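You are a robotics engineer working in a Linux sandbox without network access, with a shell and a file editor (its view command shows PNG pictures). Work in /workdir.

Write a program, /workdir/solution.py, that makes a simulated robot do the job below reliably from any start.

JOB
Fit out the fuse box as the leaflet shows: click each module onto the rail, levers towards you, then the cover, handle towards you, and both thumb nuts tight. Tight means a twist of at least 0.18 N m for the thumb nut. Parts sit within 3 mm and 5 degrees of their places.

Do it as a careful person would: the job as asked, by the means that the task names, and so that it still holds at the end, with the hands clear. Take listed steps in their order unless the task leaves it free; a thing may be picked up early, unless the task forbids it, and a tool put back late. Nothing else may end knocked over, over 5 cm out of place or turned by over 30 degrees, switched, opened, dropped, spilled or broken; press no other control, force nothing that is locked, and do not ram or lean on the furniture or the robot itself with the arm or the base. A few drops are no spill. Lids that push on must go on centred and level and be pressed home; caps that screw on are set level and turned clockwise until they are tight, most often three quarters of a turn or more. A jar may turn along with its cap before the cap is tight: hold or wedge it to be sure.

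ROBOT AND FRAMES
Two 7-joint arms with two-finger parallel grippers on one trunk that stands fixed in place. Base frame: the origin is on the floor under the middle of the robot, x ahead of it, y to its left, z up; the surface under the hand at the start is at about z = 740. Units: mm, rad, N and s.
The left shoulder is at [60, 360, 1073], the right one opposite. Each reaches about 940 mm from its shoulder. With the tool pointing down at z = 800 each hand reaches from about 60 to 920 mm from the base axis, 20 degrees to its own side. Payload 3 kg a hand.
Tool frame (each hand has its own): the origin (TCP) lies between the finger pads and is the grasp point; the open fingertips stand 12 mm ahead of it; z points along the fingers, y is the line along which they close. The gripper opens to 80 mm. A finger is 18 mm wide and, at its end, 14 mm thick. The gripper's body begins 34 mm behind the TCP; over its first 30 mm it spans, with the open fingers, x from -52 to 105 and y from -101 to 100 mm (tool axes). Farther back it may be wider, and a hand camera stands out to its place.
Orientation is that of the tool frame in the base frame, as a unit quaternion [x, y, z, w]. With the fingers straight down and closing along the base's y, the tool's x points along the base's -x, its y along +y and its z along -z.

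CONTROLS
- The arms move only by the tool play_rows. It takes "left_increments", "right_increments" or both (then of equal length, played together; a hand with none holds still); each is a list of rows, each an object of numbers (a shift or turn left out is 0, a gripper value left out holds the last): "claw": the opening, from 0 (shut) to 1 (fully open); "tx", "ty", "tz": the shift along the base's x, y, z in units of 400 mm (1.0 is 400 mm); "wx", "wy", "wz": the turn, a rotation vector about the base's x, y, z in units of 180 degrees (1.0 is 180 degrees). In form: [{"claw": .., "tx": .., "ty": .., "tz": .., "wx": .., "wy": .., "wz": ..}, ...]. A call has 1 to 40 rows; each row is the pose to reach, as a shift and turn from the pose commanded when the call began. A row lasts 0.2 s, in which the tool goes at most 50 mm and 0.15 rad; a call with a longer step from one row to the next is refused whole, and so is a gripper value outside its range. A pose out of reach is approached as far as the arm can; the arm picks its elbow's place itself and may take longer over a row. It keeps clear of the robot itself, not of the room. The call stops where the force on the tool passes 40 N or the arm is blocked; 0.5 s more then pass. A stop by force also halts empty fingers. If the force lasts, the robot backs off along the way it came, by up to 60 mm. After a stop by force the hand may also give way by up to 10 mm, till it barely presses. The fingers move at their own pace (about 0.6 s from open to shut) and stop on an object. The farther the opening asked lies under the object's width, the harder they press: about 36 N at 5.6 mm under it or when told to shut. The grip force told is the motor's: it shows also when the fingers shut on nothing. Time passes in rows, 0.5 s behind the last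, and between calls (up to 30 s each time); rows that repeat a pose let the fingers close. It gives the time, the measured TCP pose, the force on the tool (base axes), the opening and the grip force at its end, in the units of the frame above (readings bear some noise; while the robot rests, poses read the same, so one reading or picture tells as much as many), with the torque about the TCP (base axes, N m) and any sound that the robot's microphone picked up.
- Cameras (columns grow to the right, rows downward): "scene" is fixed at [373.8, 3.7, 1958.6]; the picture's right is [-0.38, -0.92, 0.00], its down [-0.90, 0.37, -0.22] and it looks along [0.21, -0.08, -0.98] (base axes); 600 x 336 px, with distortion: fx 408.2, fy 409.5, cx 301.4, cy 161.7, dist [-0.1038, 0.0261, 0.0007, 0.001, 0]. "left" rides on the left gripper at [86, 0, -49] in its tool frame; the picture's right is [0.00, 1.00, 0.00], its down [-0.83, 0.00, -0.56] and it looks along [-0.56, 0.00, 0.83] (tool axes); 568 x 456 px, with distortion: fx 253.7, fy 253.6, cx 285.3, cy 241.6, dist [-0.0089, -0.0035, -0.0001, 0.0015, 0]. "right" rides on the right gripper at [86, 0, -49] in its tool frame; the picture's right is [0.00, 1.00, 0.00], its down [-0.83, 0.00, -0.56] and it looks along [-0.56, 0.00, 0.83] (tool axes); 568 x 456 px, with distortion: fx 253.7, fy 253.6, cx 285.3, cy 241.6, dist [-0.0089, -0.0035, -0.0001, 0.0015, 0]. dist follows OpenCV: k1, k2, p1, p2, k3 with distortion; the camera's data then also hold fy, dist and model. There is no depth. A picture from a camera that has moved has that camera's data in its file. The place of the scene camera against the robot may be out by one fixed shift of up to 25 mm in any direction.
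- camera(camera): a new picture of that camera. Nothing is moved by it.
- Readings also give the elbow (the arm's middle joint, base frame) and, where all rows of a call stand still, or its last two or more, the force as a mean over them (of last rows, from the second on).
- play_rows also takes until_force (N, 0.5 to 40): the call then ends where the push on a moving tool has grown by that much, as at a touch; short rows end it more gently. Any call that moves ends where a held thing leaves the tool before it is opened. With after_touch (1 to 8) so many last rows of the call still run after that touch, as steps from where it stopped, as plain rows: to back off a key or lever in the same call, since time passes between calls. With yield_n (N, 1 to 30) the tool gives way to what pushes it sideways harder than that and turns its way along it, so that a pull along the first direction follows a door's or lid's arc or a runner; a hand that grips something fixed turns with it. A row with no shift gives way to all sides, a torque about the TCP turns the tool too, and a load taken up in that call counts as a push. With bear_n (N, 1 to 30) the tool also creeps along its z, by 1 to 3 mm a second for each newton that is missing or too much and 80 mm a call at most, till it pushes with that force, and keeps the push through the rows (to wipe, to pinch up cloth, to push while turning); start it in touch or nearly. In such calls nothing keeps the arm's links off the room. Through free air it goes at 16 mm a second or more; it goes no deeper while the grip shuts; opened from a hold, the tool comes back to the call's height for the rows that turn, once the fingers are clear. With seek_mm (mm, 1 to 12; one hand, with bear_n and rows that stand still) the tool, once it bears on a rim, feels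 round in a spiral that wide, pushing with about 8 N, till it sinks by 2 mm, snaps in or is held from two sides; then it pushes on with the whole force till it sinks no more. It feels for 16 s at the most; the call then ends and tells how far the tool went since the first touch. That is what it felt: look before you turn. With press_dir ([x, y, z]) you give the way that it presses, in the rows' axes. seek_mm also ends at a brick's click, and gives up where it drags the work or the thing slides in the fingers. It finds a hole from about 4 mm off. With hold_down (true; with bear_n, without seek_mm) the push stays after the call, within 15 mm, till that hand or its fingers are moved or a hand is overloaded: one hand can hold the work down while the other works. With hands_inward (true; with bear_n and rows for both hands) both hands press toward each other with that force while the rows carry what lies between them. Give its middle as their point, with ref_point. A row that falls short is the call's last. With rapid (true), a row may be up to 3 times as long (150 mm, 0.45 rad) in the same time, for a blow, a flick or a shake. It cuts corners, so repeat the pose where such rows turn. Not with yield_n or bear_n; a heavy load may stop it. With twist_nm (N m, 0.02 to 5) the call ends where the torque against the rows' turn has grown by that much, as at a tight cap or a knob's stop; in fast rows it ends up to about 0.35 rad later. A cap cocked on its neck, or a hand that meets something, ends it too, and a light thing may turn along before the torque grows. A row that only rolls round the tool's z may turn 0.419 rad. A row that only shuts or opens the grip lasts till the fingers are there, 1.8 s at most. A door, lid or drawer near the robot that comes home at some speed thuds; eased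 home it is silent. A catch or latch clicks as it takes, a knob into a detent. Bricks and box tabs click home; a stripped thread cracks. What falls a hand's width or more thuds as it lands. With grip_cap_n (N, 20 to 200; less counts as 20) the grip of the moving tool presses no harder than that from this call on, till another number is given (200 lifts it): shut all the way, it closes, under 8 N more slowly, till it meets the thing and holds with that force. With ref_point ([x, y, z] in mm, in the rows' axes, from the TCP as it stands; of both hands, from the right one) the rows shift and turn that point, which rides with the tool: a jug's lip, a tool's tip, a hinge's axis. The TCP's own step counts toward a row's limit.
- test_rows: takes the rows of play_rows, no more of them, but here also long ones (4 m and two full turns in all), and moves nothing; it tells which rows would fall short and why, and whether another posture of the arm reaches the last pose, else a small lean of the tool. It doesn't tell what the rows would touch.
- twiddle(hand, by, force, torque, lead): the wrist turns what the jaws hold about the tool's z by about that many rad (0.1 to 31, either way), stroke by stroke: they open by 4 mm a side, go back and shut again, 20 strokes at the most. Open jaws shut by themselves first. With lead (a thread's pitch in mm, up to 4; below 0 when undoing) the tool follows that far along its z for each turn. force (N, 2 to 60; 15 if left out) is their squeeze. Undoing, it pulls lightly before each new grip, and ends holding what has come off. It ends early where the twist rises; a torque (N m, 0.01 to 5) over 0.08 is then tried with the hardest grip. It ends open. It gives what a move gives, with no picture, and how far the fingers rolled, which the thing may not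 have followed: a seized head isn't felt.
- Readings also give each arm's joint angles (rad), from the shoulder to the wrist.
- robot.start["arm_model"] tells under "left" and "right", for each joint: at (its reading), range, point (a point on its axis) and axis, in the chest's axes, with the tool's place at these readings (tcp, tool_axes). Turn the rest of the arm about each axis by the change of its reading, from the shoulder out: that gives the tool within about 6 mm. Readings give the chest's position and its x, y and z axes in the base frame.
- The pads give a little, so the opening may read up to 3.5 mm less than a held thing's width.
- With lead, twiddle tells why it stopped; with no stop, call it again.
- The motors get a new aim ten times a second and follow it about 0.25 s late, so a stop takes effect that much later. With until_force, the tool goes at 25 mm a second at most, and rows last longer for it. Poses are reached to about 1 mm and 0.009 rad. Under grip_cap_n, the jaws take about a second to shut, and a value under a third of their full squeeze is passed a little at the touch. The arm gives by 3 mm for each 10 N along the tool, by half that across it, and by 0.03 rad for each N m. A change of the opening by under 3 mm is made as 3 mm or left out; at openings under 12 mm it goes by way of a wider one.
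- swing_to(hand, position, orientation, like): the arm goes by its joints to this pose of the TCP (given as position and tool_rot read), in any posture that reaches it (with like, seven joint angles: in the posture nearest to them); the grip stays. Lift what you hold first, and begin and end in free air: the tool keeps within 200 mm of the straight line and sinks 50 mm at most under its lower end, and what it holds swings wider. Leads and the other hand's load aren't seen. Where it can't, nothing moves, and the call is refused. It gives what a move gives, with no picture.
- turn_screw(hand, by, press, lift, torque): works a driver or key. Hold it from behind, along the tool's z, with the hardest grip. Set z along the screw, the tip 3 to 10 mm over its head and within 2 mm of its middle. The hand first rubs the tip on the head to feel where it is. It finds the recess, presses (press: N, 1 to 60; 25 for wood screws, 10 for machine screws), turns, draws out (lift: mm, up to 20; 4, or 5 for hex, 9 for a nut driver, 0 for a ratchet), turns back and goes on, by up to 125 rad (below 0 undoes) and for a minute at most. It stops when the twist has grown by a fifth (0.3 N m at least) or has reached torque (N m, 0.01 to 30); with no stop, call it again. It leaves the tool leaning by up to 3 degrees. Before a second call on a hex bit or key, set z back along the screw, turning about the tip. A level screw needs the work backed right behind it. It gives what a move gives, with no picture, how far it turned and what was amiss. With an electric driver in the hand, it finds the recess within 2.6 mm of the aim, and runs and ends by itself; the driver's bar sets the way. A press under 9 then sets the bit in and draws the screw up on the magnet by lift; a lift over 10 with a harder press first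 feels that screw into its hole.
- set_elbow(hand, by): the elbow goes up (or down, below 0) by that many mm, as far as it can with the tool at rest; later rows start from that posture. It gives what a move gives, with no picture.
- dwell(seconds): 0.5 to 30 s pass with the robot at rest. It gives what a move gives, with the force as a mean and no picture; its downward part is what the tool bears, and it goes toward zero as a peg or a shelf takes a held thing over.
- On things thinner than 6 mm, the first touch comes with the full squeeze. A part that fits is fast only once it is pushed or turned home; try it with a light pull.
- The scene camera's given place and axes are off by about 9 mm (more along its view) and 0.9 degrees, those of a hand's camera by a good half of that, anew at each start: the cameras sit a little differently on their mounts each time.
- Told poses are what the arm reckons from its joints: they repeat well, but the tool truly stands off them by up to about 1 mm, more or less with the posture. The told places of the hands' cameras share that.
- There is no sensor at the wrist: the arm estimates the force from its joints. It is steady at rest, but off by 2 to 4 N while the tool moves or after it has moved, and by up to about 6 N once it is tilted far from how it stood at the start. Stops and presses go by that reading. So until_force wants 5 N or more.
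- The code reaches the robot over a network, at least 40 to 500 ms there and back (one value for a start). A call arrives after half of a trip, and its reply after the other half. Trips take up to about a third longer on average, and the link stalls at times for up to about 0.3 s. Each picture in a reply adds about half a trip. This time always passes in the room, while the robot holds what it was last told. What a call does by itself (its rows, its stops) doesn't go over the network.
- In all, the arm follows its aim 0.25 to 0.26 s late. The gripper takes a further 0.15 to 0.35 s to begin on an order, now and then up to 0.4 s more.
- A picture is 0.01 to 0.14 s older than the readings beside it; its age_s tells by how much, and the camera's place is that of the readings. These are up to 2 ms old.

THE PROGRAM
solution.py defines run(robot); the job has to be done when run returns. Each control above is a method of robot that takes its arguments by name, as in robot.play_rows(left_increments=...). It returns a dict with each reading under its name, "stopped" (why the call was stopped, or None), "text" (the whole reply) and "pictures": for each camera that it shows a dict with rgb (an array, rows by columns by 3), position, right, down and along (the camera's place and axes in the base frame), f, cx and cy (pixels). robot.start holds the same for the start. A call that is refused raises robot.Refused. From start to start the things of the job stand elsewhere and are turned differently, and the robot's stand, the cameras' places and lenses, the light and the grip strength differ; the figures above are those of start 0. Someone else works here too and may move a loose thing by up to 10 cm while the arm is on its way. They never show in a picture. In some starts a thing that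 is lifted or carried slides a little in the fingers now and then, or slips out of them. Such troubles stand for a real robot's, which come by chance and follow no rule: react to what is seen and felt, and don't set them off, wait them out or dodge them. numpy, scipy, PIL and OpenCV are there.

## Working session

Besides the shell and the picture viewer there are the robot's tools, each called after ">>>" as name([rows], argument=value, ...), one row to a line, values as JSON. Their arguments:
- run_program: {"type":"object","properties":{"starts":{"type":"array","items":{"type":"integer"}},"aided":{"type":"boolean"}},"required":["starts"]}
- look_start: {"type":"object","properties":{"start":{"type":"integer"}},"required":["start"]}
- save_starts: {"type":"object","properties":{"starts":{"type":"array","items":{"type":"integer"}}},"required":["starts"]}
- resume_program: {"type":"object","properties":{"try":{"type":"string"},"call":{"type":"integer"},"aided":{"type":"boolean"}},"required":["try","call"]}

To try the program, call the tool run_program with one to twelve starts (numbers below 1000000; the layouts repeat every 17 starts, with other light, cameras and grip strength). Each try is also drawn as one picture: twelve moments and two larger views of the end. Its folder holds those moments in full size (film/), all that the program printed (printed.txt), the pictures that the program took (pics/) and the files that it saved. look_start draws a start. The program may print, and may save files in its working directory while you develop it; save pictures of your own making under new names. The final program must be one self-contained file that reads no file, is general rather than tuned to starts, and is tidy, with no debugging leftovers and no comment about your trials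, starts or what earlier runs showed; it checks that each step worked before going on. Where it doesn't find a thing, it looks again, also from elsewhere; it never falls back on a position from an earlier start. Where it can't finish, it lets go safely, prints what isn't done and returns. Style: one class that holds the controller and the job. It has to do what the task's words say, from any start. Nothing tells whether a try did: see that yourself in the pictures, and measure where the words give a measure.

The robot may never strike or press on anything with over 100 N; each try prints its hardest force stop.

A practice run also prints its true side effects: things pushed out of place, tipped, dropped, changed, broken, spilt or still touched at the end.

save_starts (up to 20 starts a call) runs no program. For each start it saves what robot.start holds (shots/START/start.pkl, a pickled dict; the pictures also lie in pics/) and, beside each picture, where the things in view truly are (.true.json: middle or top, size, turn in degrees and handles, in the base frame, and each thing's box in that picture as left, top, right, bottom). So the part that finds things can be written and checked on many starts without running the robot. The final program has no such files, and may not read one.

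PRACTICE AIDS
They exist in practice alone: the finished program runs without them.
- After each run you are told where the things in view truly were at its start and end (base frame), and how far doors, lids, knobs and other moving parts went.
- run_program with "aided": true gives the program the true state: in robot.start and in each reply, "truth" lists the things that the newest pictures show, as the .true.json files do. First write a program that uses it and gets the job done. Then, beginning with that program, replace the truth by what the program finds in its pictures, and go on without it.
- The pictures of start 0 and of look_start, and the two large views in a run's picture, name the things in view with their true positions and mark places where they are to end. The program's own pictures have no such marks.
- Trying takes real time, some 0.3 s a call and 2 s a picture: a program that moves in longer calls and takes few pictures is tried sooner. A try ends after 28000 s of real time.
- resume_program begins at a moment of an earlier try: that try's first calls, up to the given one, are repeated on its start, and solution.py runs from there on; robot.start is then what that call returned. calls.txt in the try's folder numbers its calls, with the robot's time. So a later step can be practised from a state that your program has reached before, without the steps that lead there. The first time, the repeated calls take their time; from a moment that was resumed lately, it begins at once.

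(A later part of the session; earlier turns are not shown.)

```bash
cd /workdir; cat src/a_head.py
```

```text
"""Fits out the fuse box: nine modules onto the rail, then the cover, then two thumb nuts.

Units are mm, N and degrees unless a name says otherwise. A pose is a 4 x 4 matrix in the
base frame. Every part is a small model of boxes and cylinders, found and measured in the
hand cameras' pictures; the same models keep the hands clear of what stands about.
"""
import functools
import itertools
from types import SimpleNamespace as Record

import cv2
import numpy as np
from numpy.linalg import inv, norm
from scipy.sparse.csgraph import dijkstra
from scipy.spatial.transform import Rotation

TIME_LIMIT = 3600  # s, after which no new step is begun
TABLE = 740.0
CRUISE = TABLE + 180  # height of the TCP while a hand travels
AHEAD, LEFT, UP = np.eye(3)
SIDE = {"left": 1, "right": -1}

# Where the hands stand to look over the bench: x, y, z, turn and outward lean.
STATIONS = {
    "right": [(480, -520, 1000, 0, 10), (730, -500, 1000, 0, 5), (720, -200, 1000, 0, 5), (620, -140, 980, -80, 10),
              (480, -160, 1000, 0, 15), (620, -170, 980, 90, 10), (620, -480, 980, 90, 0)],
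    "left": [(480, 400, 1000, 0, 10), (740, 380, 1000, 0, 5), (720, 120, 1000, 0, 5), (620, 60, 980, 80, 10),
             (480, 80, 1000, 0, 15), (620, 100, 980, -90, 10), (620, 400, 980, -90, 0)],
}

# Module: (place along the rail, thickness, middle of its pocket in the holder).
MODULES = {
    "black": (18, 17, (-58, 0)), "purple": (0, 17, (58, -22)), "blue": (-18, 17, (-58, -84)),
    "orange": (-36, 17, (-58, 84)), "yellow": (-54, 17, (58, 22)), "green": (-72, 17, (-58, 42)),
    "blank": (-90, 17, (-58, -42)), "grey": (45, 35, (58, 75)), "red": (81, 35, (58, -75)),
}
# Nut: place of its stud along the case.
NUTS = {"first nut": 140, "second nut": -140}
NUT_TORQUE = 0.28  # N m, a safe margin over what counts as tight

# Colour: log(R/G) and log(B/G) with their tolerances, and the range of log brightness against the bench's.
PALETTE = {
    "table": (-0.18, 0.11, -0.13, 0.11, -1.1, 1.0), "white": (0.0, 0.11, 0.0, 0.11, -0.8, 2.0),
    "black": (-0.03, 0.11, 0.05, 0.12, -4.0, -0.3), "wood": (0.16, 0.12, -0.29, 0.17, -1.0, 1.0),
    "steel": (0.03, 0.11, -0.02, 0.11, -0.8, 0.2), "grey": (-0.03, 0.10, 0.055, 0.07, -1.0, 0.3),
    "red": (1.15, 0.60, -0.07, 0.30, -2.0, 2.0), "purple": (0.45, 0.30, 0.68, 0.40, -2.0, 2.0),
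    "blue": (-0.50, 0.35, 0.58, 0.30, -2.0, 2.0), "orange": (0.57, 0.22, -0.92, 0.55, -2.0, 2.0),
    "yellow": (0.15, 0.20, -1.55, 0.85, -2.0, 2.0), "green": (-0.73, 0.35, -0.58, 0.30, -2.0, 2.0),
    "hole": (0.0, 0.15, 0.0, 0.15, -4.0, -0.6), "sheen": (-0.03, 0.11, 0.05, 0.12, -4.0, 0.3),
}
COLOURS = list(PALETTE)


# ---------------------------------------------------------------------------- geometry

def pose(x=0.0, y=0.0, z=0.0, yaw=0.0, pitch=0.0, roll=0.0):
    """The pose at (x, y, z), turned about z, then about its own y, then about its own x."""
    return frame(Rotation.from_euler("ZYX", [yaw, pitch, roll], degrees=True).as_matrix(), [x, y, z])


def frame(axes, origin):
    out = np.eye(4)
    out[:3, :3], out[:3, 3] = axes, origin
    return out


def carry(at, points):
    """Points of a thing that stands at this pose, in the frame that the pose is given in."""
    return np.asarray(points, float) @ at[:3, :3].T + at[:3, 3]


def nudged(at, shift, spin=(0, 0, 0)):
    """A pose shifted, and turned about its origin by a rotation vector (rad), in base axes."""
    return frame(Rotation.from_rotvec(spin).as_matrix() @ at[:3, :3], at[:3, 3] + shift)


def shifted(at, shifts):
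    """A pose with each of these shifts."""
    poses = np.repeat(at[None], len(shifts), 0)
    poses[:, :3, 3] += shifts
    return poses


def offset(at, start):
    """The shift and rotation vector (rad) that lead from one pose to another."""
    spin = Rotation.from_matrix(at[:3, :3] @ start[:3, :3].T).as_rotvec()
    return np.r_[at[:3, 3] - start[:3, 3], spin]


def similar(poses, at):
    """Which of these poses are within 25 mm and about 12 degrees of that one."""
    near = norm(poses[..., :3, 3] - at[:3, 3], axis=-1) < 25
    return near & ((poses[..., :3, :3] * at[:3, :3]).sum((-1, -2)) > 2.96)


def heading(direction):
    return np.degrees(np.arctan2(direction[1], direction[0]))


def slant(direction):
    """Angle between a unit vector and straight up."""
    return np.degrees(np.arccos(np.clip(direction[2], -1, 1)))


def box(x, y, z, colour, form="box"):
    """A box between these bounds; a single number stands for plus and minus itself.
    It may instead be the cylinder inside them, or a bevel: a cap whose sides slope at 45 degrees."""
    spans = np.sort([s if np.ndim(s) else (-s, s) for s in (x, y, z)]).astype(float)
    return spans[:, 0], spans[:, 1], COLOURS.index(colour), form


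def cylinder(x, y, radius, z, colour):
    return box((x - radius, x + radius), (y - radius, y + radius), z, colour, "cylinder")


def shape(parts):
    low, high, colour, form = (np.array(column) for column in zip(*parts))
    bounds = np.array([low.min(0), high.max(0)])
    corners = np.array([c for a, b in zip(low, high) for c in itertools.product(*zip(a, b))])
    return Record(parts=parts, low=low, high=high, colour=colour, form=form, bounds=bounds, corners=corners,
                  middle=bounds.mean(0), radius=norm(bounds[1] - bounds[0]) / 2)


def spaced(length, step, margin):
    count = max(1, round((length - 2 * margin) / step))
    return (margin + (np.arange(count) + 0.5) * (length - 2 * margin) / count) / length


def edge_samples(model, step):
    """Points on a model's edges, and the edges' directions."""
    points, tangents = [], []
    for low, high, form in zip(model.low, model.high, model.form):
        if form == "bevel":
            low, high = low + (high - low)[2], high - (high - low)[2] * (AHEAD + LEFT)
        size = high - low
        ends = [(0, 1) if s > 0.3 else (1,) for s in size]
        if form == "cylinder":
            angles = spaced(np.pi * size[0], min(step, size[0] / 3), 0) * 2 * np.pi
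            for angle, top in itertools.product(angles, ends[2]):
                points.append(low + size * [0.5 + np.cos(angle) / 2, 0.5 + np.sin(angle) / 2, top])
                tangents.append([-np.sin(angle), np.cos(angle), 0])
            continue
        for axis in np.flatnonzero(size > 4):
            for share in itertools.product(*[spaced(size[a], step, 1) if a == axis else ends[a] for a in range(3)]):
                points.append(low + size * share)
                tangents.append(np.eye(3)[axis])
    return np.array(points), np.array(tangents)


def skin_samples(model, step):
    """Points on a model's outside in random order, their normals and their colours.
    A normal's length is the point's weight: its area, with rare colours counting for more."""
    points, normals, colours = [], [], []
    for low, high, colour, curved in zip(model.low, model.high, model.colour, model.form == "cylinder"):
        size = high - low
        for axis, end in itertools.product(range(3), (0, 1)):
            shares = list(itertools.product(*[[end] if a == axis else spaced(size[a], step, 0) for a in range(3)]))
            area = size.prod() / size[axis] / len(shares)
            for share in np.array(shares, float):
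                normal, outward = np.eye(3)[axis] * (2 * end - 1), np.r_[2 * share[:2] - 1, 0]
                if curved:
                    share[:2] = 0.5 + outward[:2] / max(1.15, 1.15 * norm(outward)) / 2
                    normal = normal if axis == 2 else outward / norm(outward)
                point = low + size * share
                covered = ((point + 0.02 * normal > model.low) & (point + 0.02 * normal < model.high)).all(1).any()
                if area > step ** 2 / 6 and (curved or not covered):
                    points.append(point)
                    normals.append(normal * area)
                    colours.append(colour)
    normals, colours = np.array(normals), np.array(colours)
    areas = np.bincount(colours, norm(normals, axis=1))
    normals /= np.sqrt(areas[colours] * areas.sum())[:, None]
    order = np.random.default_rng(0).permutation(len(points))
    return np.array(points)[order], normals[order], colours[order]


def slabs(low, high, origin, scales):
    """Where rays (given by their components' reciprocals) enter and leave boxes, for each axis."""
    a, b = (np.ascontiguousarray((bound - origin).T, np.float32)[..., None] * scales[:, None] for bound in (low, high))
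    return np.minimum(a, b), np.maximum(a, b)


def cast(model, origin, rays):
    """The rays that meet a model: their numbers, and each hit's distance in ray lengths, colour and face."""
    scales = np.ascontiguousarray(1 / np.where(rays == 0, 1e-9, rays).T, np.float32)
    enter, leave = slabs(*model.bounds[:, None], origin, scales)
    near = np.flatnonzero(np.maximum(enter.max(0), 0) < leave.min(0))
    if not len(near):
        return near, near, near, near
    enter, leave = slabs(model.low, model.high, origin, scales.take(near, 1))
    flat = rays[near, :2]
    for i in np.flatnonzero(model.form == "cylinder"):
        radius = (model.high[i, 0] - model.low[i, 0]) / 2
        away = origin[:2] - model.low[i, :2] - radius
        a, b = (flat ** 2).sum(1) + 1e-9, flat @ away
        square = b * b - a * (away @ away - radius ** 2)
        root = np.sqrt(np.maximum(square, 0))
        enter[:2, i], leave[:2, i] = np.where(square > 0, (-b - root) / a, np.inf), (root - b) / a
    for i in np.flatnonzero(model.form == "bevel"):
        slopes = np.array([AHEAD, -AHEAD, LEFT, -LEFT]) + UP
        rates = slopes @ rays[near].T + 1e-9
        crossings = (np.r_[model.high[i, 0], -model.low[i, 0], model.high[i, 1], -model.low[i, 1]]
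                     + model.low[i, 2] - slopes @ origin)[:, None] / rates
        enter[2, i] = np.maximum(enter[2, i], np.where(rates < 0, crossings, -np.inf).max(0))
        leave[2, i] = np.minimum(leave[2, i], np.where(rates > 0, crossings, np.inf).min(0))
    hits = enter.max(0)
    hits[(hits > leave.min(0)) | (hits < 0)] = np.inf
    part, each = hits.argmin(0), np.arange(len(near))
    return near, hits[part, each], model.colour[part], enter[:, part, each].argmax(0)


def gap(model, at, other, other_at, shifts=((0, 0, 0),)):
    """A lower bound on the distance between two models, taken as boxes, with the first one
    at each of these shifts. Below 0 they overlap."""
    there = inv(at) @ other_at
    own, theirs = np.eye(3), there[:3, :3].T
    crossed = np.cross(own[:, None], theirs[None]).reshape(-1, 3)
    crossed = crossed[norm(crossed, axis=1) > 0.1]
    axes = np.vstack([own, theirs, crossed / norm(crossed, axis=1)[:, None]]).T
    middles = (model.low + model.high) / 2 @ axes, carry(there, (other.low + other.high) / 2) @ axes
    radii = (model.high - model.low) / 2 @ np.abs(axes), (other.high - other.low) / 2 @ np.abs(theirs @ axes)
    apart = (shifts @ at[:3, :3] @ axes)[:, None, None] + (middles[0][:, None] - middles[1])
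    return (np.abs(apart) - (radii[0][:, None] + radii[1])).max(3).min((1, 2))


def underside(model, poses):
    """How high a model's lowest point is at each of these poses."""
    up = poses[..., 2, :3]
    return poses[..., 2, 3] + (up @ (model.low + model.high).T - np.abs(up) @ (model.high - model.low).T).min(-1) / 2


# ------------------------------------------------------------------------------ models

def part_model(parts, step, anchor, anchor_colour, rests):
    """A model that can be looked for. The anchor is a point inside a patch of telling colour;
    rests are the ways in which the thing can lie."""
    model = shape(parts)
    model.edges, model.skin = edge_samples(model, step / 3), skin_samples(model, step)
    model.anchor, model.anchor_colour, model.rests = np.array(anchor, float), COLOURS.index(anchor_colour), rests
    return model


def module_model(name):
    """Origin under the middle, x along the length with the lever towards -x, z up."""
    half, colour = MODULES[name][1] / 2, "white" if name == "blank" else name
    parts = [box(40, half, (6, 46), "white"), box(22.5, half, (46, 66), colour),
             box(22.5, half, (66, 68), colour, "bevel")]
    for s in (1, -1):
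        parts += [box((18 * s, 40 * s), half, (4, 9), "white"), box((20 * s, 39.9 * s), half - 3, (0, 9), "white")]
    if name != "blank":
        parts += [box((-15, -7.3), half - 1.8, (68, 75), colour), box((3, 18.5), half - 2, (68, 68.05), "white")]
    rests = [pose(), pose(roll=90), pose(roll=-90), pose(pitch=90), pose(pitch=-90), pose(roll=180)]
    anchor = ((0, 0, 34), "white") if name in ("blank", "black", "grey") else ((-8, 0, 60), colour)
    return part_model(parts, 9, *anchor, rests)


def case_model():
    """Origin under the middle of the board, x away from the front, y along the rail."""
    parts = [box(92, 180, (0, 13), "wood"), box(72, 160, (13, 17.5), "white"), box(17.3, 111, (17.5, 25), "steel")]
    for s in (1, -1):
        parts += [box((69.3 * s, 72 * s), 160, (13, 65.5), "white"), box(72, (157.3 * s, 160 * s), (13, 65.5), "white"),
                  cylinder(0, 140 * s, 8, (17.5, 65.5), "white"), cylinder(0, 140 * s, 2.5, (65.5, 79), "steel"),
                  box((54, 66), (10 * s, 110 * s), (17.5, 35), "blue" if s > 0 else "green"),
                  box((56, 64), (13 * s, 107 * s), (35, 40), "wood")]
    for name, (y, thickness, _) in MODULES.items():
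        half, colour = thickness / 2 - 2, "white" if name == "blank" else name
        parts += [box(9.7, (y - half, y + half), (25, 25.05), colour),
                  box((42.5, 51), (y - half, y + half), (17.5, 17.55), colour)]
    return part_model(parts, 16, (0, 81, 25), "red", [pose()])


def cover_model():
    """Origin under the middle, axes as those of the case when it is on."""
    parts = [box((-58.5, -44.5), 40, (9, 29.5), "sheen")]
    for s in (1, -1):
        parts += [box((23.3 * s, 76.5 * s), 164.5, (6, 9), "white"), box(23.3, (100 * s, 164.5 * s), (6, 9), "white"),
                  box((73.5 * s, 76.5 * s), 164.5, (0, 6), "white"), box(76.5, (161.5 * s, 164.5 * s), (0, 6), "white"),
                  cylinder(0, 140 * s, 4, (9, 9.05), "hole")]
    return part_model(parts, 14, (50, 0, 8), "white", [pose()])


def holder_model():
    parts = [box(108, 103, (0, 6), "sheen")]
    for _, thickness, (x, y) in MODULES.values():
        half = thickness / 2 + 1
        for s in (1, -1):
            parts += [box((x - 44, x + 44), (y + half * s, y + (half + 3) * s), (6, 24), "sheen"),
                      box((x + 41 * s, x + 44 * s), (y - half, y + half), (6, 24), "sheen")]
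    return part_model(parts, 18, (0, 0, 3), "sheen", [pose()])


@functools.cache
def hand_model(opening, margin=0.0, berth=0.0):
    """Fingers (grown by margin), body, camera and wrist (grown by berth), in the tool frame."""
    parts = [box(30, 103, (-126, -34), "white"), box((30, 108), 28, (-80, -34), "black"),
             box((-52, -30), 25, (-95, -52), "white"), box(55, 55, (-165, -126), "white"),
             box(70, 70, (-280, -165), "white")]
    parts = [(low - berth, high + berth, *rest) for low, high, *rest in parts]
    for s in (1, -1):
        pad = opening / 2
        parts += [box(9 + margin, ((pad - margin) * s, (pad + 15 + margin) * s), (-7, 12 + margin), "black"),
                  box(10.5 + margin, ((pad + 2 - margin) * s, (pad + 21 + margin) * s), (-17, -7), "white"),
                  box(10.5 + margin, ((pad + 2 - margin) * s, (pad + 27 + margin) * s), (-34, -17), "white")]
    return shape(parts)


def nut_model():
    """Origin under the brass collar, z up."""
    parts = [cylinder(0, 0, 12.6, (4, 17), "sheen"), cylinder(0, 0, 8, (0, 4), "wood"),
             cylinder(0, 0, 3.1, (-0.05, 17.05), "hole")]
    model = part_model(parts, 5, (0, 0, 10), "sheen", [pose(), pose(roll=90), pose(roll=180)])
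    skin = skin_samples(shape(parts[:1]), 5)
    model.skin = [column[skin[1][:, 2] >= 0] for column in skin]  # the collar's glint has no sure colour
    return model


def leaflet_model():
    """A wedge, in the axes of its sloping face, with the origin in the middle of its front edge."""
    parts = [box((0, depth), 210, (0, height), "white") for depth, height in ((25, 306), (80, 235), (140, 160))]
    model = part_model(parts, 30, (2, 0, 14), "white", [pose(pitch=30)])
    model.edges = edge_samples(shape([box((0, 0.1), 210, (0, 306), "white")]), 10)
    return model


MODELS = {**{name: module_model(name) for name in MODULES}, **{name: nut_model() for name in NUTS},
          "case": case_model(), "cover": cover_model(), "holder": holder_model(), "leaflet": leaflet_model()}

# Where each part belongs, against the case, and the turns after which it is the same as before.
HOMES = {**{name: pose(0, y, 19) for name, (y, _, _) in MODULES.items()}, "cover": pose(0, 0, 59.5),
         **{name: pose(0, y, 68.5) for name, y in NUTS.items()}}
ALIKE = {**{name: [pose()] for name in HOMES}, "blank": [pose(), pose(yaw=180)],
         **{name: [pose(yaw=yaw) for yaw in range(0, 360, 30)] for name in NUTS}}

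# Where fingertips can press on a part to slide it, and the way that each such spot faces.
SPOTS = {**{name: [((0, s * MODULES[name][1] / 2, 26), s * LEFT) for s in (1, -1)] for name in MODULES},
         **{name: [((0, 0, 17), UP)] for name in NUTS},
         "cover": [((x, y, 9), UP) for x, y in ((50, 0), (-50, 80), (-50, -80))]}


def assembly_model(names):
    """The case with these parts in their places. Only what shows from above counts as its skin."""
    parts = [(low + HOMES[name][:3, 3], high + HOMES[name][:3, 3], *rest)
             for name in names for low, high, *rest in MODELS[name].parts]
    model = part_model(MODELS["case"].parts + parts, 16, (0, 81, 85 if "red" in names else 25), "red", [pose()])
    points, normals, _ = model.skin
    which, far, _, _ = cast(model, 3000 * UP, points + 9 * unit(normals) - 3000 * UP)
    model.skin = [np.delete(column, which[far < 1], 0) for column in model.skin]
    return model


def misfit(name, at, other_at):
    """How far the corners of a thing stand apart at two poses."""
    corners = MODELS[name].corners
    return norm(carry(at, corners) - carry(other_at, corners), axis=1).max()


# ------------------------------------------------------------------- grasps and postures

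def pinches(name):
    """Ways to pinch a part: the point between the pads' middles, the closing line, the fingers' direction,
    the width, the play of the open fingers, a toll for awkwardness, and whether it can be fitted from there."""
    for degrees in (0, *range(12, 180, 13), *range(-12, -180, -13), 180):
        s, c = np.sin(np.radians(degrees)), np.cos(np.radians(degrees))
        pad = 9 * (abs(s) + abs(c))  # half the extent of a pad turned like this
        if name in MODULES:
            thickness = MODULES[name][1]
            for aside in (0, 3, -3, 5, -5):
                final = abs(degrees) < 15 and abs(aside) < 4
                yield (0, aside, 49 + pad), AHEAD, (0, s, -c), 45, 13, abs(aside) / 50, final
            if 90 < abs(degrees) < 135:  # over the shoulder from behind, just under the side face
                point = 0, -np.sign(s) * (thickness / 2 - 3), 46 + (12 + 3 * abs(c)) / abs(s)
                yield point, AHEAD, (0, s, -c), 45, 13, 1.5, False
            for x, z in ((10, 58), (-10, 58), (28, 33), (-28, 33), (0, 28)):
                yield (x, 0, z), LEFT, (s, 0, -c), thickness, 9, 0.8, False
            for end, aside in itertools.product((1, -1), (0, 5, -5)):
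                yield (end * (24.5 + pad), aside, 23), UP, (c, s, 0), 46, 13, 1.2, False
        elif name == "cover":
            for y in (0, 20, -20):
                yield (-51.5, y, 12 + pad), AHEAD, (0, s, -c), 14, 9, abs(y) / 20, abs(degrees) < 30
        else:
            for turn in (pose(yaw=yaw)[:3, :3] for yaw in range(0, 360, 30)):
                way = turn @ (s, 0, -c)
                yield 8.5 * UP - (3.2 + 7 * abs(s * c) / 0.5) * way, turn @ LEFT, way, 25, 15, 0, degrees == 0


@functools.cache
def grasps_of(name):
    """Those pinches that the open hand can make without touching the part, with its camera on either side."""
    grasps = []
    for point, closing, way, width, play, toll, final in pinches(name):
        for sign in (1, -1) if name not in NUTS else (1,):
            grip = frame(np.c_[np.cross(sign * closing, way), sign * closing, way], point - 3 * np.array(way))
            hand = hand_model(width + play, berth=2)
            if gap(hand, grip, MODELS[name], np.eye(4), np.outer((0, -15, -30), way)).min() > 1.5:
                grasps.append(Record(grip=grip, width=width, opening=width + play, toll=toll, final=final))
    return grasps


def unit(vectors):
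    return vectors / (norm(vectors, axis=-1, keepdims=True) + 1e-9)


def dot(a, b):
    return (a * b).sum(-1, keepdims=True)


def posture(hand, tools):
    """An arm, elbow up, at these tool poses: the wrist's distance from the shoulder, the bend of the wrist
    (below 0 it is bent backwards) and the last joint's angle from the middle of its range."""
    along = tools[..., :3, 2]
    flange = tools[..., :3, 3] - 207 * along - [60, 360 * SIDE[hand], 1073]
    forearm = unit(flange)
    outward = unit(forearm - dot(forearm, along) * along)
    for _ in range(3):
        wrist = flange - 88 * outward
        stretch = norm(wrist, axis=-1, keepdims=True)
        dip = np.arccos(np.clip((stretch ** 2 + 393 ** 2 - 327 ** 2) / (2 * 393 * stretch), -1, 1)) + 0.21
        forearm = np.cos(dip) * unit(wrist) + np.sin(dip) * unit(wrist[..., 2:] * wrist / stretch ** 2 - UP)
        across = unit(forearm - dot(forearm, along) * along)
        outward = np.where(dot(across, outward) < -0.5, -across, across)
    twist = np.arctan2(dot(tools[..., :3, 0], np.cross(along, outward)), -dot(tools[..., :3, 0], outward))
    return (stretch[..., 0], np.degrees(np.arctan2(dot(forearm, outward), dot(forearm, along)))[..., 0],
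            (SIDE[hand] * np.degrees(twist[..., 0]) + 45 + 180) % 360 - 180)


def lean_of(tools):
    return np.degrees(np.arccos(np.clip(-tools[..., 2, 2], -1, 1)))


def effort(hand, tools):
    """How awkward these tool poses are for an arm; endless where it can't take them."""
    stretch, bend, roll = posture(hand, tools)
    lean = lean_of(tools)
    from_other_arm = norm((tools[..., :2, 3] - 207 * tools[..., :2, 2]) - [60, -360 * SIDE[hand]], axis=-1)
    excesses = [lean / 50, (stretch - 660) / 32, (stretch - 700) / 6, (400 - stretch) / 80, (np.abs(roll) - 120) / 30,
                (15 - bend) / 15, (bend - 125) / 25, (300 - from_other_arm) / 35]
    cost = (np.maximum(excesses, 0) ** 2).sum(0)
    possible = ((lean < 83) & (stretch < 717) & (stretch > 300) & (np.abs(roll) < 160) & (bend > -10)
                & (from_other_arm > 220))
    return np.where(possible, cost, np.inf)


def tightness(room):
    """A toll for a hand that has only this much room; endless where it would touch."""
    return np.where(room > 0.3, np.maximum(2.5 - room, 0) ** 2, np.inf)


def arm_of(start, hand):
    """The model of an arm that the robot tells at the start, and the pose of the chest that bears it."""
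    told = {key: np.array(value, float) for key, value in start["arm_model"][hand].items()}
    return Record(**told, chest=frame(np.transpose(start["chest axes"]), start["chest position"]))


def linkage(arm, angles):
    """For rows of joint angles (rad): the tool's poses, and for each joint a point on its axis and its direction."""
    at, points, axes = np.tile(arm.chest, (len(angles), 1, 1)), [], []
    for point, axis, turns in zip(arm.point, arm.axis, (angles - arm.at).T):
        points.append(at[:, :3] @ np.r_[point, 1])
        axes.append(at[:, :3, :3] @ axis)
        at[:, :3, :3] = at[:, :3, :3] @ Rotation.from_rotvec(np.outer(turns, axis)).as_matrix()
        at[:, :3, 3] = points[-1] - at[:, :3, :3] @ point
    return at @ frame(arm.tool_axes.T, arm.tcp), np.stack(points, 1), np.stack(axes, 1)


def solve_arm(arm, tool, angles):
    """Leads rows of joint angles to a tool pose, with the elbow up and the joints off their ends as far as
    that goes. Returns the angles and the strain that is left in them, endless where the pose isn't reached."""
    low, high = arm.range.T
    easy = low + [0.7, 0.5, -low[2], 0.7, 0.9, 0.9, 0.7], high - [0.7, 0.5, high[2], 0.4, 0.9, 0.6, 0.7]
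    for _ in range(40):
        tools, points, axes = linkage(arm, angles)
        turns = Rotation.from_matrix(tool[:3, :3] @ tools[:, :3, :3].transpose(0, 2, 1)).as_rotvec()
        miss = np.c_[tool[:3, 3] - tools[:, :3, 3], 300 * turns]
        rates = np.dstack([np.cross(axes, tools[:, None, :3, 3] - points), 300 * axes])
        excess = angles - np.clip(angles, *easy)
        stiffness = (excess != 0) * np.array([4, 4, 1, 4, 4, 4, 4])
        step = np.linalg.solve(rates @ rates.transpose(0, 2, 1) + np.eye(7) * (stiffness + 1)[:, None],
                               rates @ miss[..., None] - (stiffness * excess)[..., None])[..., 0]
        angles = angles + step / np.maximum(1, np.abs(step).max(1, keepdims=True) / 0.4)
        angles = np.clip(angles, low + [0.2, 0.15, 0.2, 0.45, 0.2, 0.2, 0.15], high - 0.15)
        if np.abs(step).max() < 0.005:
            break
    return angles, np.where(norm(miss, axis=1) < 3, (stiffness * excess ** 2).sum(1), np.inf)


def joints_along(arm, stops):
    """The easiest posture that gets along these tool poses: its joint angles at the first one, and its strain."""
    seeds = np.array([(0, 0.4, 0, 1.8, wrist, 1, roll) for wrist in (-1.5, 0, 1.5) for roll in (-2.6, -0.8, 1)])
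    angles, worst = solve_arm(arm, stops[-1], seeds)
    for tool in stops[-2::-1]:
        before, (angles, strain) = angles, solve_arm(arm, tool, angles)
        worst = np.where(np.abs(angles - before).max(1) < 1.5, np.maximum(worst, strain), np.inf)
    return angles[worst.argmin()], worst.min()


def course(stops, step, turn_step):
    """Tool poses that lead straight from stop to stop."""
    poses = []
    for start, end in itertools.pairwise(stops):
        change = offset(end, start).reshape(2, 3)
        count = int(np.ceil(max(*norm(change, axis=1) / [step, turn_step], 0.01)))
        poses += [nudged(start, *change * share / count) for share in range(1, count + 1)]
    return poses


def raised(tool):
    """A tool pose lifted to where the hand can travel, however it leans."""
    return nudged(tool, max(CRUISE - tool[2, 3], CRUISE - 60 - underside(hand_model(80), tool), 0) * UP)


def approach(tool):
    """The stops on the way down to a grasp."""
    return [raised(tool @ pose(z=-45)), tool @ pose(z=-45), tool]


def cheapest_chain(cost, is_home, direct):
    """The cheapest way to get a part from place 0 to a home, given the cost of each hold (columns) at each
    place (rows): as the (place, hold) pairs where it is taken and left. With direct it may go in one leg."""
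    ahead = np.where(is_home, 0, np.inf)
    for _ in range(3):
        held = (cost + ahead[:, None]).min(0)
        ahead = np.where(is_home, 0, (cost + held).min(1) + 2.5)
        ahead[0] = np.inf
    chain, place = [], 0
    while not is_home[place] and len(chain) < 10:
        legs = cost + np.where(is_home & (not direct and not chain), np.inf, ahead)[:, None]
        hold = (cost[place] + legs.min(0)).argmin()
        chain += [(place, hold), (legs[:, hold].argmin(), hold)]
        if np.isinf(cost[chain[-2]] + legs[chain[-1]]):
            return None
        place = chain[-1][0]
    return chain


class Setback(Exception):
    """A step didn't work out as it should have."""
```

```bash
cd /workdir; cat src/b_vision.py | head -250
```

```text
# ---------------------------------------------------------------------------- pictures

def project(lens, points):
    """Pixels (column, row) of points given in the camera's frame."""
    depth = np.maximum(points[..., 2], 1.0)
    x, y = points[..., 0] / depth, points[..., 1] / depth
    k1, k2, p1, p2 = (float(k) for k in lens["dist"][:4])
    square = np.minimum(x * x + y * y, 4)
    gain = 1 + (k1 + k2 * square) * square
    return np.stack([lens["f"] * (x * gain + 2 * p1 * x * y + p2 * (square + 2 * x * x)) + lens["cx"],
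                     lens["fy"] * (y * gain + 2 * p2 * x * y + p1 * (square + 2 * y * y)) + lens["cy"]], -1)


def coarse_rays(lens):
    """The rays, in the camera's frame, of every second pixel of every second row."""
    pixels = np.mgrid[:len(lens["rgb"]):2, :len(lens["rgb"][0]):2][::-1].reshape(2, -1).T.astype(float)
    matrix = np.array([[lens["f"], 0, lens["cx"]], [0, lens["fy"], lens["cy"]], [0, 0, 1]])
    flat = cv2.undistortPoints(pixels[:, None].copy(), matrix, np.array(lens["dist"], float))[:, 0]
    return np.c_[flat, np.ones(len(flat))]


def coarse_index(view, points):
    """Which of those coarse pixels show these points of the camera's frame, and whether any does."""
    rows, columns = view.image[::2, ::2].shape[:2]
    u, v = np.moveaxis(np.rint(project(view.lens, points) / 2).astype(int), -1, 0)
    inside = (u >= 0) & (u < columns) & (v >= 0) & (v < rows) & (points[..., 2] > 20)
    return (v * columns + u) * inside, inside


def likeness(view, bench_colour):
    """How well each coarse pixel goes with each colour of the palette, from 0 to 1."""
    balance = 115 * np.array([0.82, 1, 0.87]) / bench_colour
    red, green, blue = np.log((view.image[::2, ::2].reshape(-1, 3) * balance + 8) / 123).T
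    light = np.maximum(np.maximum(red, green), blue)
    out = []
    for a, a_span, b, b_span, darkest, brightest in PALETTE.values():
        hue = ((red - green - a) / a_span) ** 2 + ((blue - green - b) / b_span) ** 2
        hue = hue / (1 + 6 * np.maximum(-0.7 - light, 0) * (brightest < 0))  # the darkest pixels have no sure hue
        out.append(1 / (1 + hue ** 2) / (1 + np.exp(6 * np.maximum(darkest - light, light - brightest))))
    return np.array(out, np.float32)


def edge_maps(image):
    """For eight directions: how plain an edge across that direction lies within two pixels, from 0 to 1."""
    gain = np.sqrt(30 / (cv2.blur(image.mean(2), (7, 7)) + 15))
    dx, dy = (cv2.Sobel(image, cv2.CV_32F, *order) / 4 for order in ((1, 0), (0, 1)))
    slopes = np.array([norm(dx * np.cos(way) + dy * np.sin(way), axis=2) * gain for way in np.arange(8) * np.pi / 8])
    plain = (np.clip(slopes / 10 - 0.3, 0, 1) * (slopes > 0.9 * slopes.max(0))).astype(np.float32)
    return np.array([cv2.GaussianBlur(cv2.dilate(each, np.ones((3, 3))), (0, 0), 0.8) for each in plain])


def nearness(distance):
    """How much a picture counts for what it shows from that far."""
    return np.minimum(1, (300 / distance) ** 2)


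def support(matches):
    """The share of a model's plainly visible edges that the pictures bear out."""
    hits = sum(np.sum(m.bold * (m.miss < m.allowed)) for m in matches)
    return hits / (sum(np.sum(m.bold) for m in matches) + 4)


def lowest(name, at):
    return underside(MODELS[name], at) if name != "leaflet" else at[2, 3]


def middle(name, at):
    return carry(at, MODELS[name].middle)


def levelled(at):
    """The pose with the axis that is nearest to upright made quite upright."""
    axis = at[:3, np.abs(at[2, :3]).argmax()]
    spin = np.cross(axis * np.sign(axis[2]), UP)
    return nudged(at, 0, spin * np.arcsin(norm(spin)) / (norm(spin) + 1e-12))


class FuseBoxJob:
    def __init__(self, robot):
        self.robot = robot
        self.readings = robot.start
        self.arms = {hand: arm_of(robot.start, hand) for hand in SIDE}
        self.random = np.random.default_rng(0)
        self.where = {}  # thing: its pose
        self.mount = {}  # hand: its camera's pose against the TCP and the camera's told axes
        self.bench_colour = {}  # hand: the bench as its camera shows it
        self.bench = None  # outline of the bench top
        self.hand = None  # the hand at work; the other one waits aside
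        self.load = None  # what that hand holds, and how
        self.fitted = []  # the parts that are in their places
        self.shunned = []  # hands and tool poses that didn't work out
        self.unsure = False  # whether a setback may have shifted things since the last survey

    # ------------------------------------------------------------------------- seeing

    def view_of(self, hand, picture, readings):
        axes = Rotation.from_matrix(np.c_[picture["right"], picture["down"], picture["along"]]).as_matrix()
        tool = frame(Rotation.from_quat(readings[hand + "_tool_rot"]).as_matrix(), readings[hand + "_position"])
        self.mount.setdefault(hand, frame(np.eye(3), (picture["position"] - tool[:3, 3]) @ axes))
        image = cv2.GaussianBlur(np.asarray(picture["rgb"], np.float32), (0, 0), 0.6)
        return Record(hand=hand, lens=picture, image=image, tool=tool, told=frame(axes, tool[:3, 3]), wobble=np.eye(4),
                      fingers=hand_model(float(readings[hand + "_grip_width"]), 1.5), rays=None, colours=None)

    def eye(self, view):
        """The pose of the camera that took a view."""
        return view.told @ self.mount[view.hand] @ view.wobble

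    def in_sight(self, view, points):
        """The share of these points that lie within a view's picture."""
        return coarse_index(view, carry(inv(self.eye(view)), points))[1].mean()

    def trace(self, view, rays):
        """What rays from a view's camera meet: distance in ray lengths, colour (-1: the hand) and face."""
        eye = self.eye(view)
        reach = (TABLE - 2 - eye[2, 3]) / np.minimum(rays @ eye[2, :3], -1e-3)
        colour, face = np.zeros(len(rays), int), np.zeros(len(rays), int)
        for name, at in list(self.where.items()) + [(None, view.tool)]:
            local = inv(at) @ eye
            which, far, tint, side = cast(MODELS[name] if name else view.fingers, local[:3, 3], rays @ local[:3, :3].T)
            nearer = far < reach[which]
            which = which[nearer]
            reach[which], colour[which], face[which] = far[nearer], tint[nearer] if name else -1, side[nearer]
        return reach, colour, face

    def room(self, model, at, names, shifts=((0, 0, 0),)):
        """The least gap between a model and the things named, up to 100, for each of these shifts of the model."""
        shifts = np.asarray(shifts, float)
        least = np.full(len(shifts), 100.0)
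        for name in names:
            other, other_at = MODELS[name], self.where[name]
            apart = norm(carry(at, model.middle) + shifts - middle(name, other_at), axis=1)
            near = apart - model.radius - other.radius < least
            if near.any():
                least[near] = np.minimum(least[near], gap(model, at, other, other_at, shifts[near]))
        return least

    def on_bench(self, points, margin=0.0):
        """Whether points lie over the bench top, at least this far from its edge."""
        along = np.roll(self.bench, -1, 0) - self.bench
        inward = along[:, ::-1] * [-1, 1] / norm(along, axis=1)[:, None]
        return (np.asarray(points)[..., :2] @ inward.T - (self.bench * inward).sum(1) > margin).all(-1)

    def learn_bench(self, views):
        """Takes the bench's colour in each camera, and its outline, from the first views."""
        cells = np.mgrid[150:1300:10, -1100:1100:10, TABLE:TABLE + 1][..., 0].transpose(1, 2, 0)
        ahead = (np.abs(cells[..., 0] - 600) < 250) & (np.abs(cells[..., 1]) < 500)
        shown = [coarse_index(view, carry(inv(self.eye(view)), cells)) for view in views]
        for hand in SIDE:
            pixels = np.vstack([view.image[::2, ::2].reshape(-1, 3)[index[inside & ahead]]
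                                for view, (index, inside) in zip(views, shown) if view.hand == hand])
            tint = np.log(pixels + 8) @ [-1, 2, -1]
            low, high = np.percentile(tint, (60, 90))
            self.bench_colour[hand] = np.median(pixels[(tint > low) & (tint < high)], 0)
        votes = sum((likeness(view, self.bench_colour[view.hand])[0][index] - 0.4) * inside
                    for view, (index, inside) in zip(views, shown))
        top = cv2.morphologyEx((votes > 0.2).astype(np.uint8), cv2.MORPH_OPEN, np.ones((5, 5), np.uint8))
        hull = cv2.convexHull(cells[top > 0][:, :2].astype(np.float32))
        self.bench = cv2.approxPolyDP(hull, 8, True)[:, 0].astype(float)

    def match_edges(self, view, name, span):
        """Pairs a thing's visible edges with the nearest edges of the picture, up to span pixels off."""
        points, tangents = MODELS[name].edges
        local = inv(self.eye(view)) @ self.where[name]
        seen = carry(local, points)
        pixels = project(view.lens, seen)
        along = project(view.lens, carry(local, points + tangents)) - pixels
        scale = seen[:, 2] / view.lens["f"]
        keep = np.flatnonzero((scale > 0.1) & (norm(along, axis=1) * scale > 0.25) & (pixels > 6).all(1)
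                              & (pixels < np.array(view.image.shape[1::-1]) - 7).all(1))
        if len(keep) < 5:
            return None
        along = along / (norm(along, axis=1)[:, None] + 1e-9)
        across = along[:, ::-1] * [-1, 1]
        beside = np.c_[across * scale[:, None], np.zeros(len(seen))][keep]
        rays = seen[keep] + np.array([-2.2, -0.4, 0.4, 2.2])[:, None, None] * beside
        reach, colour, face = (a.reshape(4, -1) for a in self.trace(view, rays.reshape(-1, 3)))
        surface = colour * 3 + face
        clean = ((np.abs(reach[1:3].min(0) - 1) * norm(seen[keep], axis=1) < 2.5) & (colour >= 0).all(0)
                 & (surface[0] == surface[1]) & (surface[1] != surface[2]) & (surface[2] == surface[3]))
        keep, bold = keep[clean], (colour[1] != colour[2])[clean]
        if not len(keep):
            return None
        pixels, along, across = pixels[keep], along[keep], across[keep]
        steps = np.arange(-span - 1.25, span + 1.3, 0.25)
        line = pixels[:, None] + steps[:, None] * across[:, None]
        profile = sum(cv2.remap(view.image, (line + k * along[:, None]).astype(np.float32), None, cv2.INTER_LINEAR,
                                borderMode=cv2.BORDER_REPLICATE) for k in (-1, 0, 1)) / 3
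        slope = norm(profile[:, 8:] - profile[:, :-8], axis=2) * np.sqrt(30 / (profile.mean((1, 2)) + 15))[:, None]
        before, at, after, steps = slope[:, :-2], slope[:, 1:-1], slope[:, 2:], steps[5:-5]
        merit = ((at >= before) & (at > after) & (at > 4)) * np.minimum(at, 25) * np.exp(-(steps / span) ** 2)
        best = np.arange(len(keep)), merit.argmax(1)
        bend = np.minimum(before[best] - 2 * at[best] + after[best], -1e-6)
        miss = steps[best[1]] + np.clip((before[best] - after[best]) / bend / 8, -0.25, 0.25)
        weight = (merit[best] > 0) * np.minimum(at[best], 20) / 20
        return Record(view=view, name=name, points=points[keep], target=pixels + miss[:, None] * across,
                      across=across, weight=weight, bold=bold, miss=np.where(weight > 0, np.abs(miss), np.inf),
                      allowed=0.8 + 0.3 / scale[keep])

    def adjust(self, matches, priors, scale):
        """Least squares on edge matches, in which misses of well over scale pixels count for little.

        priors maps what is free to (expected pose, axes, six deviations along and about them): a thing
        by its name, a camera's mount by its hand, and the arm's own error in one view by that view's id."""
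        slots = {key: slice(6 * i, 6 * i + 6) for i, key in enumerate(priors)}
        views = {id(m.view): m.view for m in matches}
        for _ in range(4):
            normal, gradient = np.zeros((6 * len(slots),) * 2), np.zeros(6 * len(slots))
            for m in matches:
                eye, at = self.eye(m.view), self.where[m.name]
                seen = carry(inv(eye) @ at, m.points)
                error = ((project(m.view.lens, seen) - m.target) * m.across).sum(1)
                pull = np.c_[m.across, -(m.across * seen[:, :2]).sum(1) / seen[:, 2]] * (m.view.lens["f"] / seen[:, 2:])
                push = pull @ eye[:3, :3].T
                by_camera = -np.c_[pull, np.cross(seen, pull)]
                by_thing = np.c_[push, np.cross(m.points @ at[:3, :3].T, push)]
                blocks = [(slots[key], rows) for key, rows in
                          ((m.name, by_thing), (m.view.hand, by_camera), (id(m.view), by_camera)) if key in slots]
                weight = m.weight ** 2 / (1 + (error / scale) ** 2)
                for a, rows in blocks:
                    gradient[a] += rows.T @ (weight * error)
                    for b, columns in blocks:
                        normal[a, b] += (rows.T * weight) @ columns
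            current = {**self.where, **self.mount, **{key: view.wobble for key, view in views.items()}}
            for key, (expected, axes, deviations) in priors.items():
                root = np.kron(np.eye(2), axes.T) / np.array(deviations)[:, None]
                normal[slots[key], slots[key]] += root.T @ root
                gradient[slots[key]] += root.T @ root @ offset(current.get(key, expected), expected)
            step = -np.linalg.solve(normal, gradient)
            for key, slot in slots.items():
                moved = nudged(current.get(key, np.eye(4)), step[slot][:3], step[slot][3:])
                if key in views:
                    views[key].wobble = moved
                elif key in SIDE:
                    self.mount[key] = moved
                elif key in MODELS:
                    self.where[key] = moved

    def fit(self, views, priors, spans=(4, 3, 2)):
        """Fits whatever priors name to the edges in these views; returns the last matches."""
        for span in spans:
            matches = [m for view in views for name in priors if name in MODELS
                       for m in [self.match_edges(view, name, span)] if m]
            self.adjust(matches, priors, span / 4)
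        return matches

    def loosely(self, name):
        """The prior of a thing that may lie in any way."""
        return self.where[name], np.eye(3), [5, 5, 5, 0.15, 0.15, 0.15]
```

```bash
cd /workdir; cat src/b_vision.py | tail -n +251
```

```text
    def resting(self, name, slack=0.1):
        """The prior of a thing that may have shifted, but lies as level and as high as it did."""
        return self.where[name], np.eye(3), [5, 5, slack, slack / 50, slack / 50, 0.15]

    def evidence(self, view):
        """What each colour would explain of a view beyond the things known, and how far off those are."""
        if view.rays is None:
            view.rays, view.colours = coarse_rays(view.lens), likeness(view, self.bench_colour[view.hand])
        eye = self.eye(view)
        reach, colour, _ = self.trace(view, view.rays)
        beyond = (colour == 0) & ~self.on_bench(carry(eye, view.rays * reach[:, None]), 8)
        known = np.where(beyond, view.colours.max(0), view.colours[colour, np.arange(len(colour))])
        return Record(view=view, gain=2 * (view.colours - np.maximum(known, 0.5)), reach=reach.astype(np.float32))

    def appeal(self, name, poses, evidence, count):
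        """How much of a thing's skin, at each of these poses, the pictures' colours speak for."""
        points, normals, colours = (a[:count] for a in MODELS[name].skin)
        total, shown = np.zeros(len(poses)), np.full(len(poses), 0.5)
        points, normals = points.astype(np.float32), normals.astype(np.float32)
        for each in evidence:
            local = (inv(self.eye(each.view)) @ poses).astype(np.float32)
            some = np.flatnonzero(coarse_index(each.view, local[:, :3, :3] @ MODELS[name].middle + local[:, :3, 3])[1]
                                  | (name not in MODULES))
            axes, origin = local[some, :3, :3], local[some, :3, 3]
            seen = points @ axes.transpose(0, 2, 1) + origin[:, None]
            facing = -(np.einsum("nij,ni->nj", axes, origin) @ normals.T + (normals * points).sum(1))
            index, inside = coarse_index(each.view, seen)
            distance = norm(axes @ MODELS[name].middle + origin, axis=1)
            trust = nearness(distance)
            weight = np.maximum(facing, 0) * inside * (trust / distance)[:, None]
            total[some] += (weight * (seen[..., 2] < each.reach[index] + 4) * each.gain[colours, index]).sum(1)
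            shown[some] += inside.mean(1) * trust
        return total / shown / (norm(normals, axis=1).sum() / 4)

    def polish(self, name, at, evidence, spread):
        """Climbs from a pose to where the colours fit best, by random trials that narrow down."""
        centred = frame(np.eye(3), MODELS[name].middle)
        for narrowing in 0.82 ** np.arange(9):
            steps = self.random.normal(size=(90, 6)) * spread * narrowing
            poses = np.repeat((at @ centred)[None], len(steps), 0)
            poses[:, :3, :3] = Rotation.from_rotvec(steps[:, 3:]).as_matrix() @ at[:3, :3]
            poses[:, :3, 3] += steps[:, :3]
            best = steps[np.argsort(-self.appeal(name, poses @ inv(centred), evidence, 400))[:8]].mean(0)
            at = nudged(at @ centred, best[:3], best[3:]) @ inv(centred)
        return at

    def proposals(self, name, evidence, near, levels, rests):
        """Rough poses of a thing, the likeliest first, each unlike the ones before it."""
        model = MODELS[name]
        cells = np.mgrid[200:1200:7, -1000:1000:7].reshape(2, -1).T
        cells = cells[self.on_bench(cells) & (True if near is None else norm(cells - near[:2], axis=1) < 220)]
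        turns = np.array([pose(yaw=yaw) for yaw in range(0, 360, 40 if name in NUTS else 15)])
        starts, gains = [], []
        for rest, level in itertools.product(rests, levels):
            height = TABLE + level - lowest(name, rest) + carry(rest, model.anchor)[2]
            spots = np.c_[cells, np.full(len(cells), height)]
            total, shown = 0, 0.5
            for each in evidence:
                seen = carry(inv(self.eye(each.view)), spots)
                index, inside = coarse_index(each.view, seen)
                trust = (inside & (seen[:, 2] < each.reach[index] + 15)) * nearness(norm(seen, axis=1))
                total, shown = total + trust * np.maximum(each.gain[model.anchor_colour, index], -0.5), shown + trust
            gain = total / shown
            for i in np.argsort(-gain)[:900]:
                starts.append(frame(rest[:3, :3], spots[i] - carry(rest, model.anchor)))
                gains.append(gain[i])
        likely = np.flatnonzero(np.array(gains) > 0.5 * max(gains, default=0))
        if not len(likely):
            return
        starts = np.array(starts)[self.random.permutation(likely)[:900]]
        anchors = starts[:, :3, :3] @ model.anchor + starts[:, :3, 3]
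        poses = np.repeat(starts[:, None], len(turns), 1)
        poses[..., :3, :3] = turns[:, :3, :3] @ poses[..., :3, :3]
        poses[..., :3, 3] = anchors[:, None] - poses[..., :3, :3] @ model.anchor
        poses = poses.reshape(-1, 4, 4)
        for count, kept in ((40, 1500), (400, 400)):
            poses = poses[np.argsort(-self.appeal(name, poses, evidence, count))[:kept]]
        taken = []
        while len(poses):
            if not self.buried(name, poses[0], 12):
                yield poses[0]
            taken.append(middle(name, poses[0]))
            places = poses[:, :3] @ np.r_[model.middle, 1]
            along, _, upright = (poses[:, :3, :3] * poses[0, :3, :3]).sum(1).T
            turned = (upright < 0.8) | (name not in NUTS) & ((np.abs(along) if name in MODULES else along) < 0.8)
            crowded = (norm(places[:, None] - taken, axis=2) < 45).sum(1) >= 4
            poses = poses[(turned | (norm(places - taken[-1], axis=1) > 20)) & ~crowded]

    def settle(self, name, views):
        """Fits a thing freely; if it then lies nearly flat, fits it as lying quite flat. Returns the support."""
        if name not in HOMES:
            at, spans = self.where[name], (20, 20, 12, 6, 3, 2) if name == "leaflet" else (6, 4, 3, 2)
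            self.where[name] = pose(*at[:2, 3], TABLE, heading(at[:3, 0])) @ MODELS[name].rests[0]
            return support(self.fit(views, {name: self.resting(name)}, spans))
        matches = self.fit(views, {name: self.loosely(name)}, (4, 3, 2, 2))
        flat = levelled(self.where[name])
        if norm(offset(flat, self.where[name])[3:]) < (1.0 if name in NUTS else 0.045):
            height = lowest(name, flat) - TABLE
            self.where[name] = nudged(flat, -height * UP * (abs(height) < 3))
            matches = self.fit(views, {name: self.resting(name, 0.1 if abs(height) < 3 else 0.3)}, (2, 2))
        return support(matches)

    def buried(self, name, at, depth):
        """Whether a part at this pose would reach that deep into another thing."""
        solid = [other for other in self.others(name) if other != "holder"]
        return name in HOMES and self.room(MODELS[name], at, solid)[0] < -depth

    def mistaken(self, name, at, evidence):
        """Whether a part at this pose would lie inside something or in the air, or looks more like another one."""
        inside = self.buried(name, at, 9 if name in NUTS else 6)  # a stud may be in a nut
        afloat = lowest(name, at) > TABLE + 8 and self.room(MODELS[name], at, self.where)[0] > 4
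        rivals = [other for other in MODULES if name in MODULES and other not in (name, "blank", *self.where)
                  and MODULES[other][1] == MODULES[name][1]]
        own, *theirs = (self.appeal(each, at[None], evidence, 2000)[0] for each in (name, *rivals))
        return inside or afloat or max(theirs, default=own) > own + 0.1

    def judge(self, name, evidence):
        """Settles a thing as it is noted, and keeps it or its reverse: a module's lever is told by
        its colour, and the collar of a nut that lies on its side by its edges."""
        views = [each.view for each in evidence]
        edges, at = self.settle(name, views), self.where[name]
        if name in MODULES and name != "blank":
            if self.appeal(name, np.array([at, at @ pose(yaw=180)]), evidence, 2000).argmax():
                self.where[name] = at @ pose(yaw=180)
                edges, at = self.settle(name, views), self.where[name]
        elif name in NUTS and abs(at[2, 2]) < 0.5 and len(views) > 1:
            self.where[name] = at @ pose(z=21, roll=180)
            edges, at = max((edges, at), (self.settle(name, views), self.where[name]), key=lambda way: way[0])
        del self.where[name]
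        mistaken = name in HOMES and self.mistaken(name, at, evidence)
        return Record(at=at, edges=edges, colours=self.appeal(name, at[None], evidence, 2000)[0], mistaken=mistaken)

    def hints(self, name):
        """Poses of a thing that follow from other things: modules in their pockets, a nut on its stud,
        and the holder round the modules that stand in it."""
        if name in MODULES and "holder" in self.where:
            return [self.where["holder"] @ pose(*MODULES[name][2], 6)]
        if name in NUTS and "cover" in self.fitted:
            return [self.where["cover"] @ pose(0, NUTS[name], 12)]
        if name != "holder":
            return []
        standing = [other for other in MODULES if other in self.where and slant(self.where[other][:3, 2]) < 5
                    and abs(self.where[other][2, 3] - TABLE - 6) < 3]
        guesses = [levelled(self.where[other]) @ inv(pose(*MODULES[other][2])) for other in standing[:3]]
        return [nudged(at, (TABLE - at[2, 3]) * UP) for at in guesses]

    def candidates(self, name, evidence, near, levels, hints):
        """Yields judged poses of a thing: first the hints, then what the colours suggest."""
        model = MODELS[name]
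        tilt = 0.1 if name in MODULES else 0.0
        spin = 0.3 if name in NUTS else 0.12
        spread = [7, 7, 30 * tilt, tilt, tilt, spin] if name != "leaflet" else [10, 40, 0, 0, 0, 0.05]
        groups = [] if not levels else [model.rests[:1], model.rests[1:]] if name in NUTS else [model.rests]
        proposed = (at for rests in groups
                    for at in itertools.islice(self.proposals(name, evidence, near, levels, rests), 8))
        for count, rough in enumerate(itertools.chain(hints, proposed)):
            corners = carry(rough, model.corners)
            close = sorted(evidence, key=lambda each: norm(self.eye(each.view)[:3, 3] - corners.mean(0)))
            close = [each for each in close if self.in_sight(each.view, corners) > 0.3][:6]
            self.where[name] = rough if count < len(hints) else self.polish(name, rough, close, spread)
            yield self.judge(name, close)

    def search(self, name, views, hints=(), near=None, levels=(0,)):
        """Looks for a thing in these views: at the hinted poses, then resting at these heights over the bench,
        anywhere or near a point. Notes its pose and returns whether it is there."""
        self.where.pop(name, None)
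        hints = [*hints, *self.hints(name)]
        least_edges = 0.68 if name in NUTS else 0.2 if name == "holder" else 0.55
        evidence = [self.evidence(view) for view in views]
        best, merit = None, least_edges + 0.15
        for count, each in enumerate(self.candidates(name, evidence, near, levels, hints)):
            if DEBUG > 1: f = each; print("      cand", name, round(f.edges, 2), round(f.colours, 2), f.mistaken, f.at[:3, 3], f.at[2, :3], round(heading(f.at[:3, 0])))
            hinted = count < len(hints)
            score = each.edges + each.colours / 2 + 0.05 * hinted
            least_colours = 1.5 * (0.8 - each.edges) if name in NUTS else 0.02
            coloured = each.colours > (-0.3 if hinted and each.edges > 0.75 else least_colours)
            if coloured and not each.mistaken and each.edges > least_edges and score > merit:
                best, merit = each, score
            if best and best.edges > 0.7 and merit > 0.9 and count != len(hints):
                break
        if best:
            if DEBUG: print("    found", name, round(best.edges, 2), round(best.colours, 2), best.at[:3, 3].round(1), best.at[2, :3].round(2), round(heading(best.at[:3, 0])), "of", count + 1)
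            self.where[name] = best.at
        return bool(best)

    def calibrate(self, views):
        """Finds the case in each view by itself, then the camera mounts with which all views agree."""
        evidence = [self.evidence(view) for view in views]
        rough = next(self.proposals("case", evidence, None, (0,), MODELS["case"].rests), None)
        if rough is None:
            return False
        rough = self.polish("case", rough, evidence, [8, 8, 0, 0, 0, 0.1])
        matches = []
        for each in evidence:
            if self.in_sight(each.view, carry(rough, MODELS["case"].corners)) > 0.4:
                self.where["case"] = self.polish("case", rough, [each], [6, 6, 5, 0, 0, 0.02])
                prior = self.where["case"], np.eye(3), [5, 5, 5, 0.01, 0.01, 0.05]
                own = self.fit([each.view], {"case": prior}, (6, 4, 3, 2))
                if DEBUG: print("   cal", each.view.hand, round(support(own), 2), self.where["case"][:3, 3])
                matches += own if support(own) > 0.6 else []
        self.where["case"] = rough
        priors = {"case": self.resting("case"), **self.mount_priors()}
        for scale in (30, 3, 1):
            self.adjust(matches, priors, scale)
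        matches = self.fit(views, priors, (3, 2))
        if all(support([m for m in matches if m.view.hand == hand]) > 0.55 for hand in SIDE):
            return True
        del self.where["case"]
        return False

    def mount_priors(self):
        return {hand: (at, np.eye(3), [10, 10, 10, 0.02, 0.02, 0.02]) for hand, at in self.mount.items()}

    def refine_mounts(self, views):
        """Fits the mounts once more, together with all that is known and each view's small error of the arm."""
        priors = {name: self.resting(name, 0.05 if abs(lowest(name, at) - TABLE) < 0.5 else 1.0)
                  for name, at in self.where.items() if name in (*MODULES, "case", "cover")}
        priors.update({id(view): (np.eye(4), np.eye(3), [0.08] * 3 + [0.0002] * 3) for view in views})
        self.fit(views, {**priors, **self.mount_priors()}, (3, 2, 2))
```

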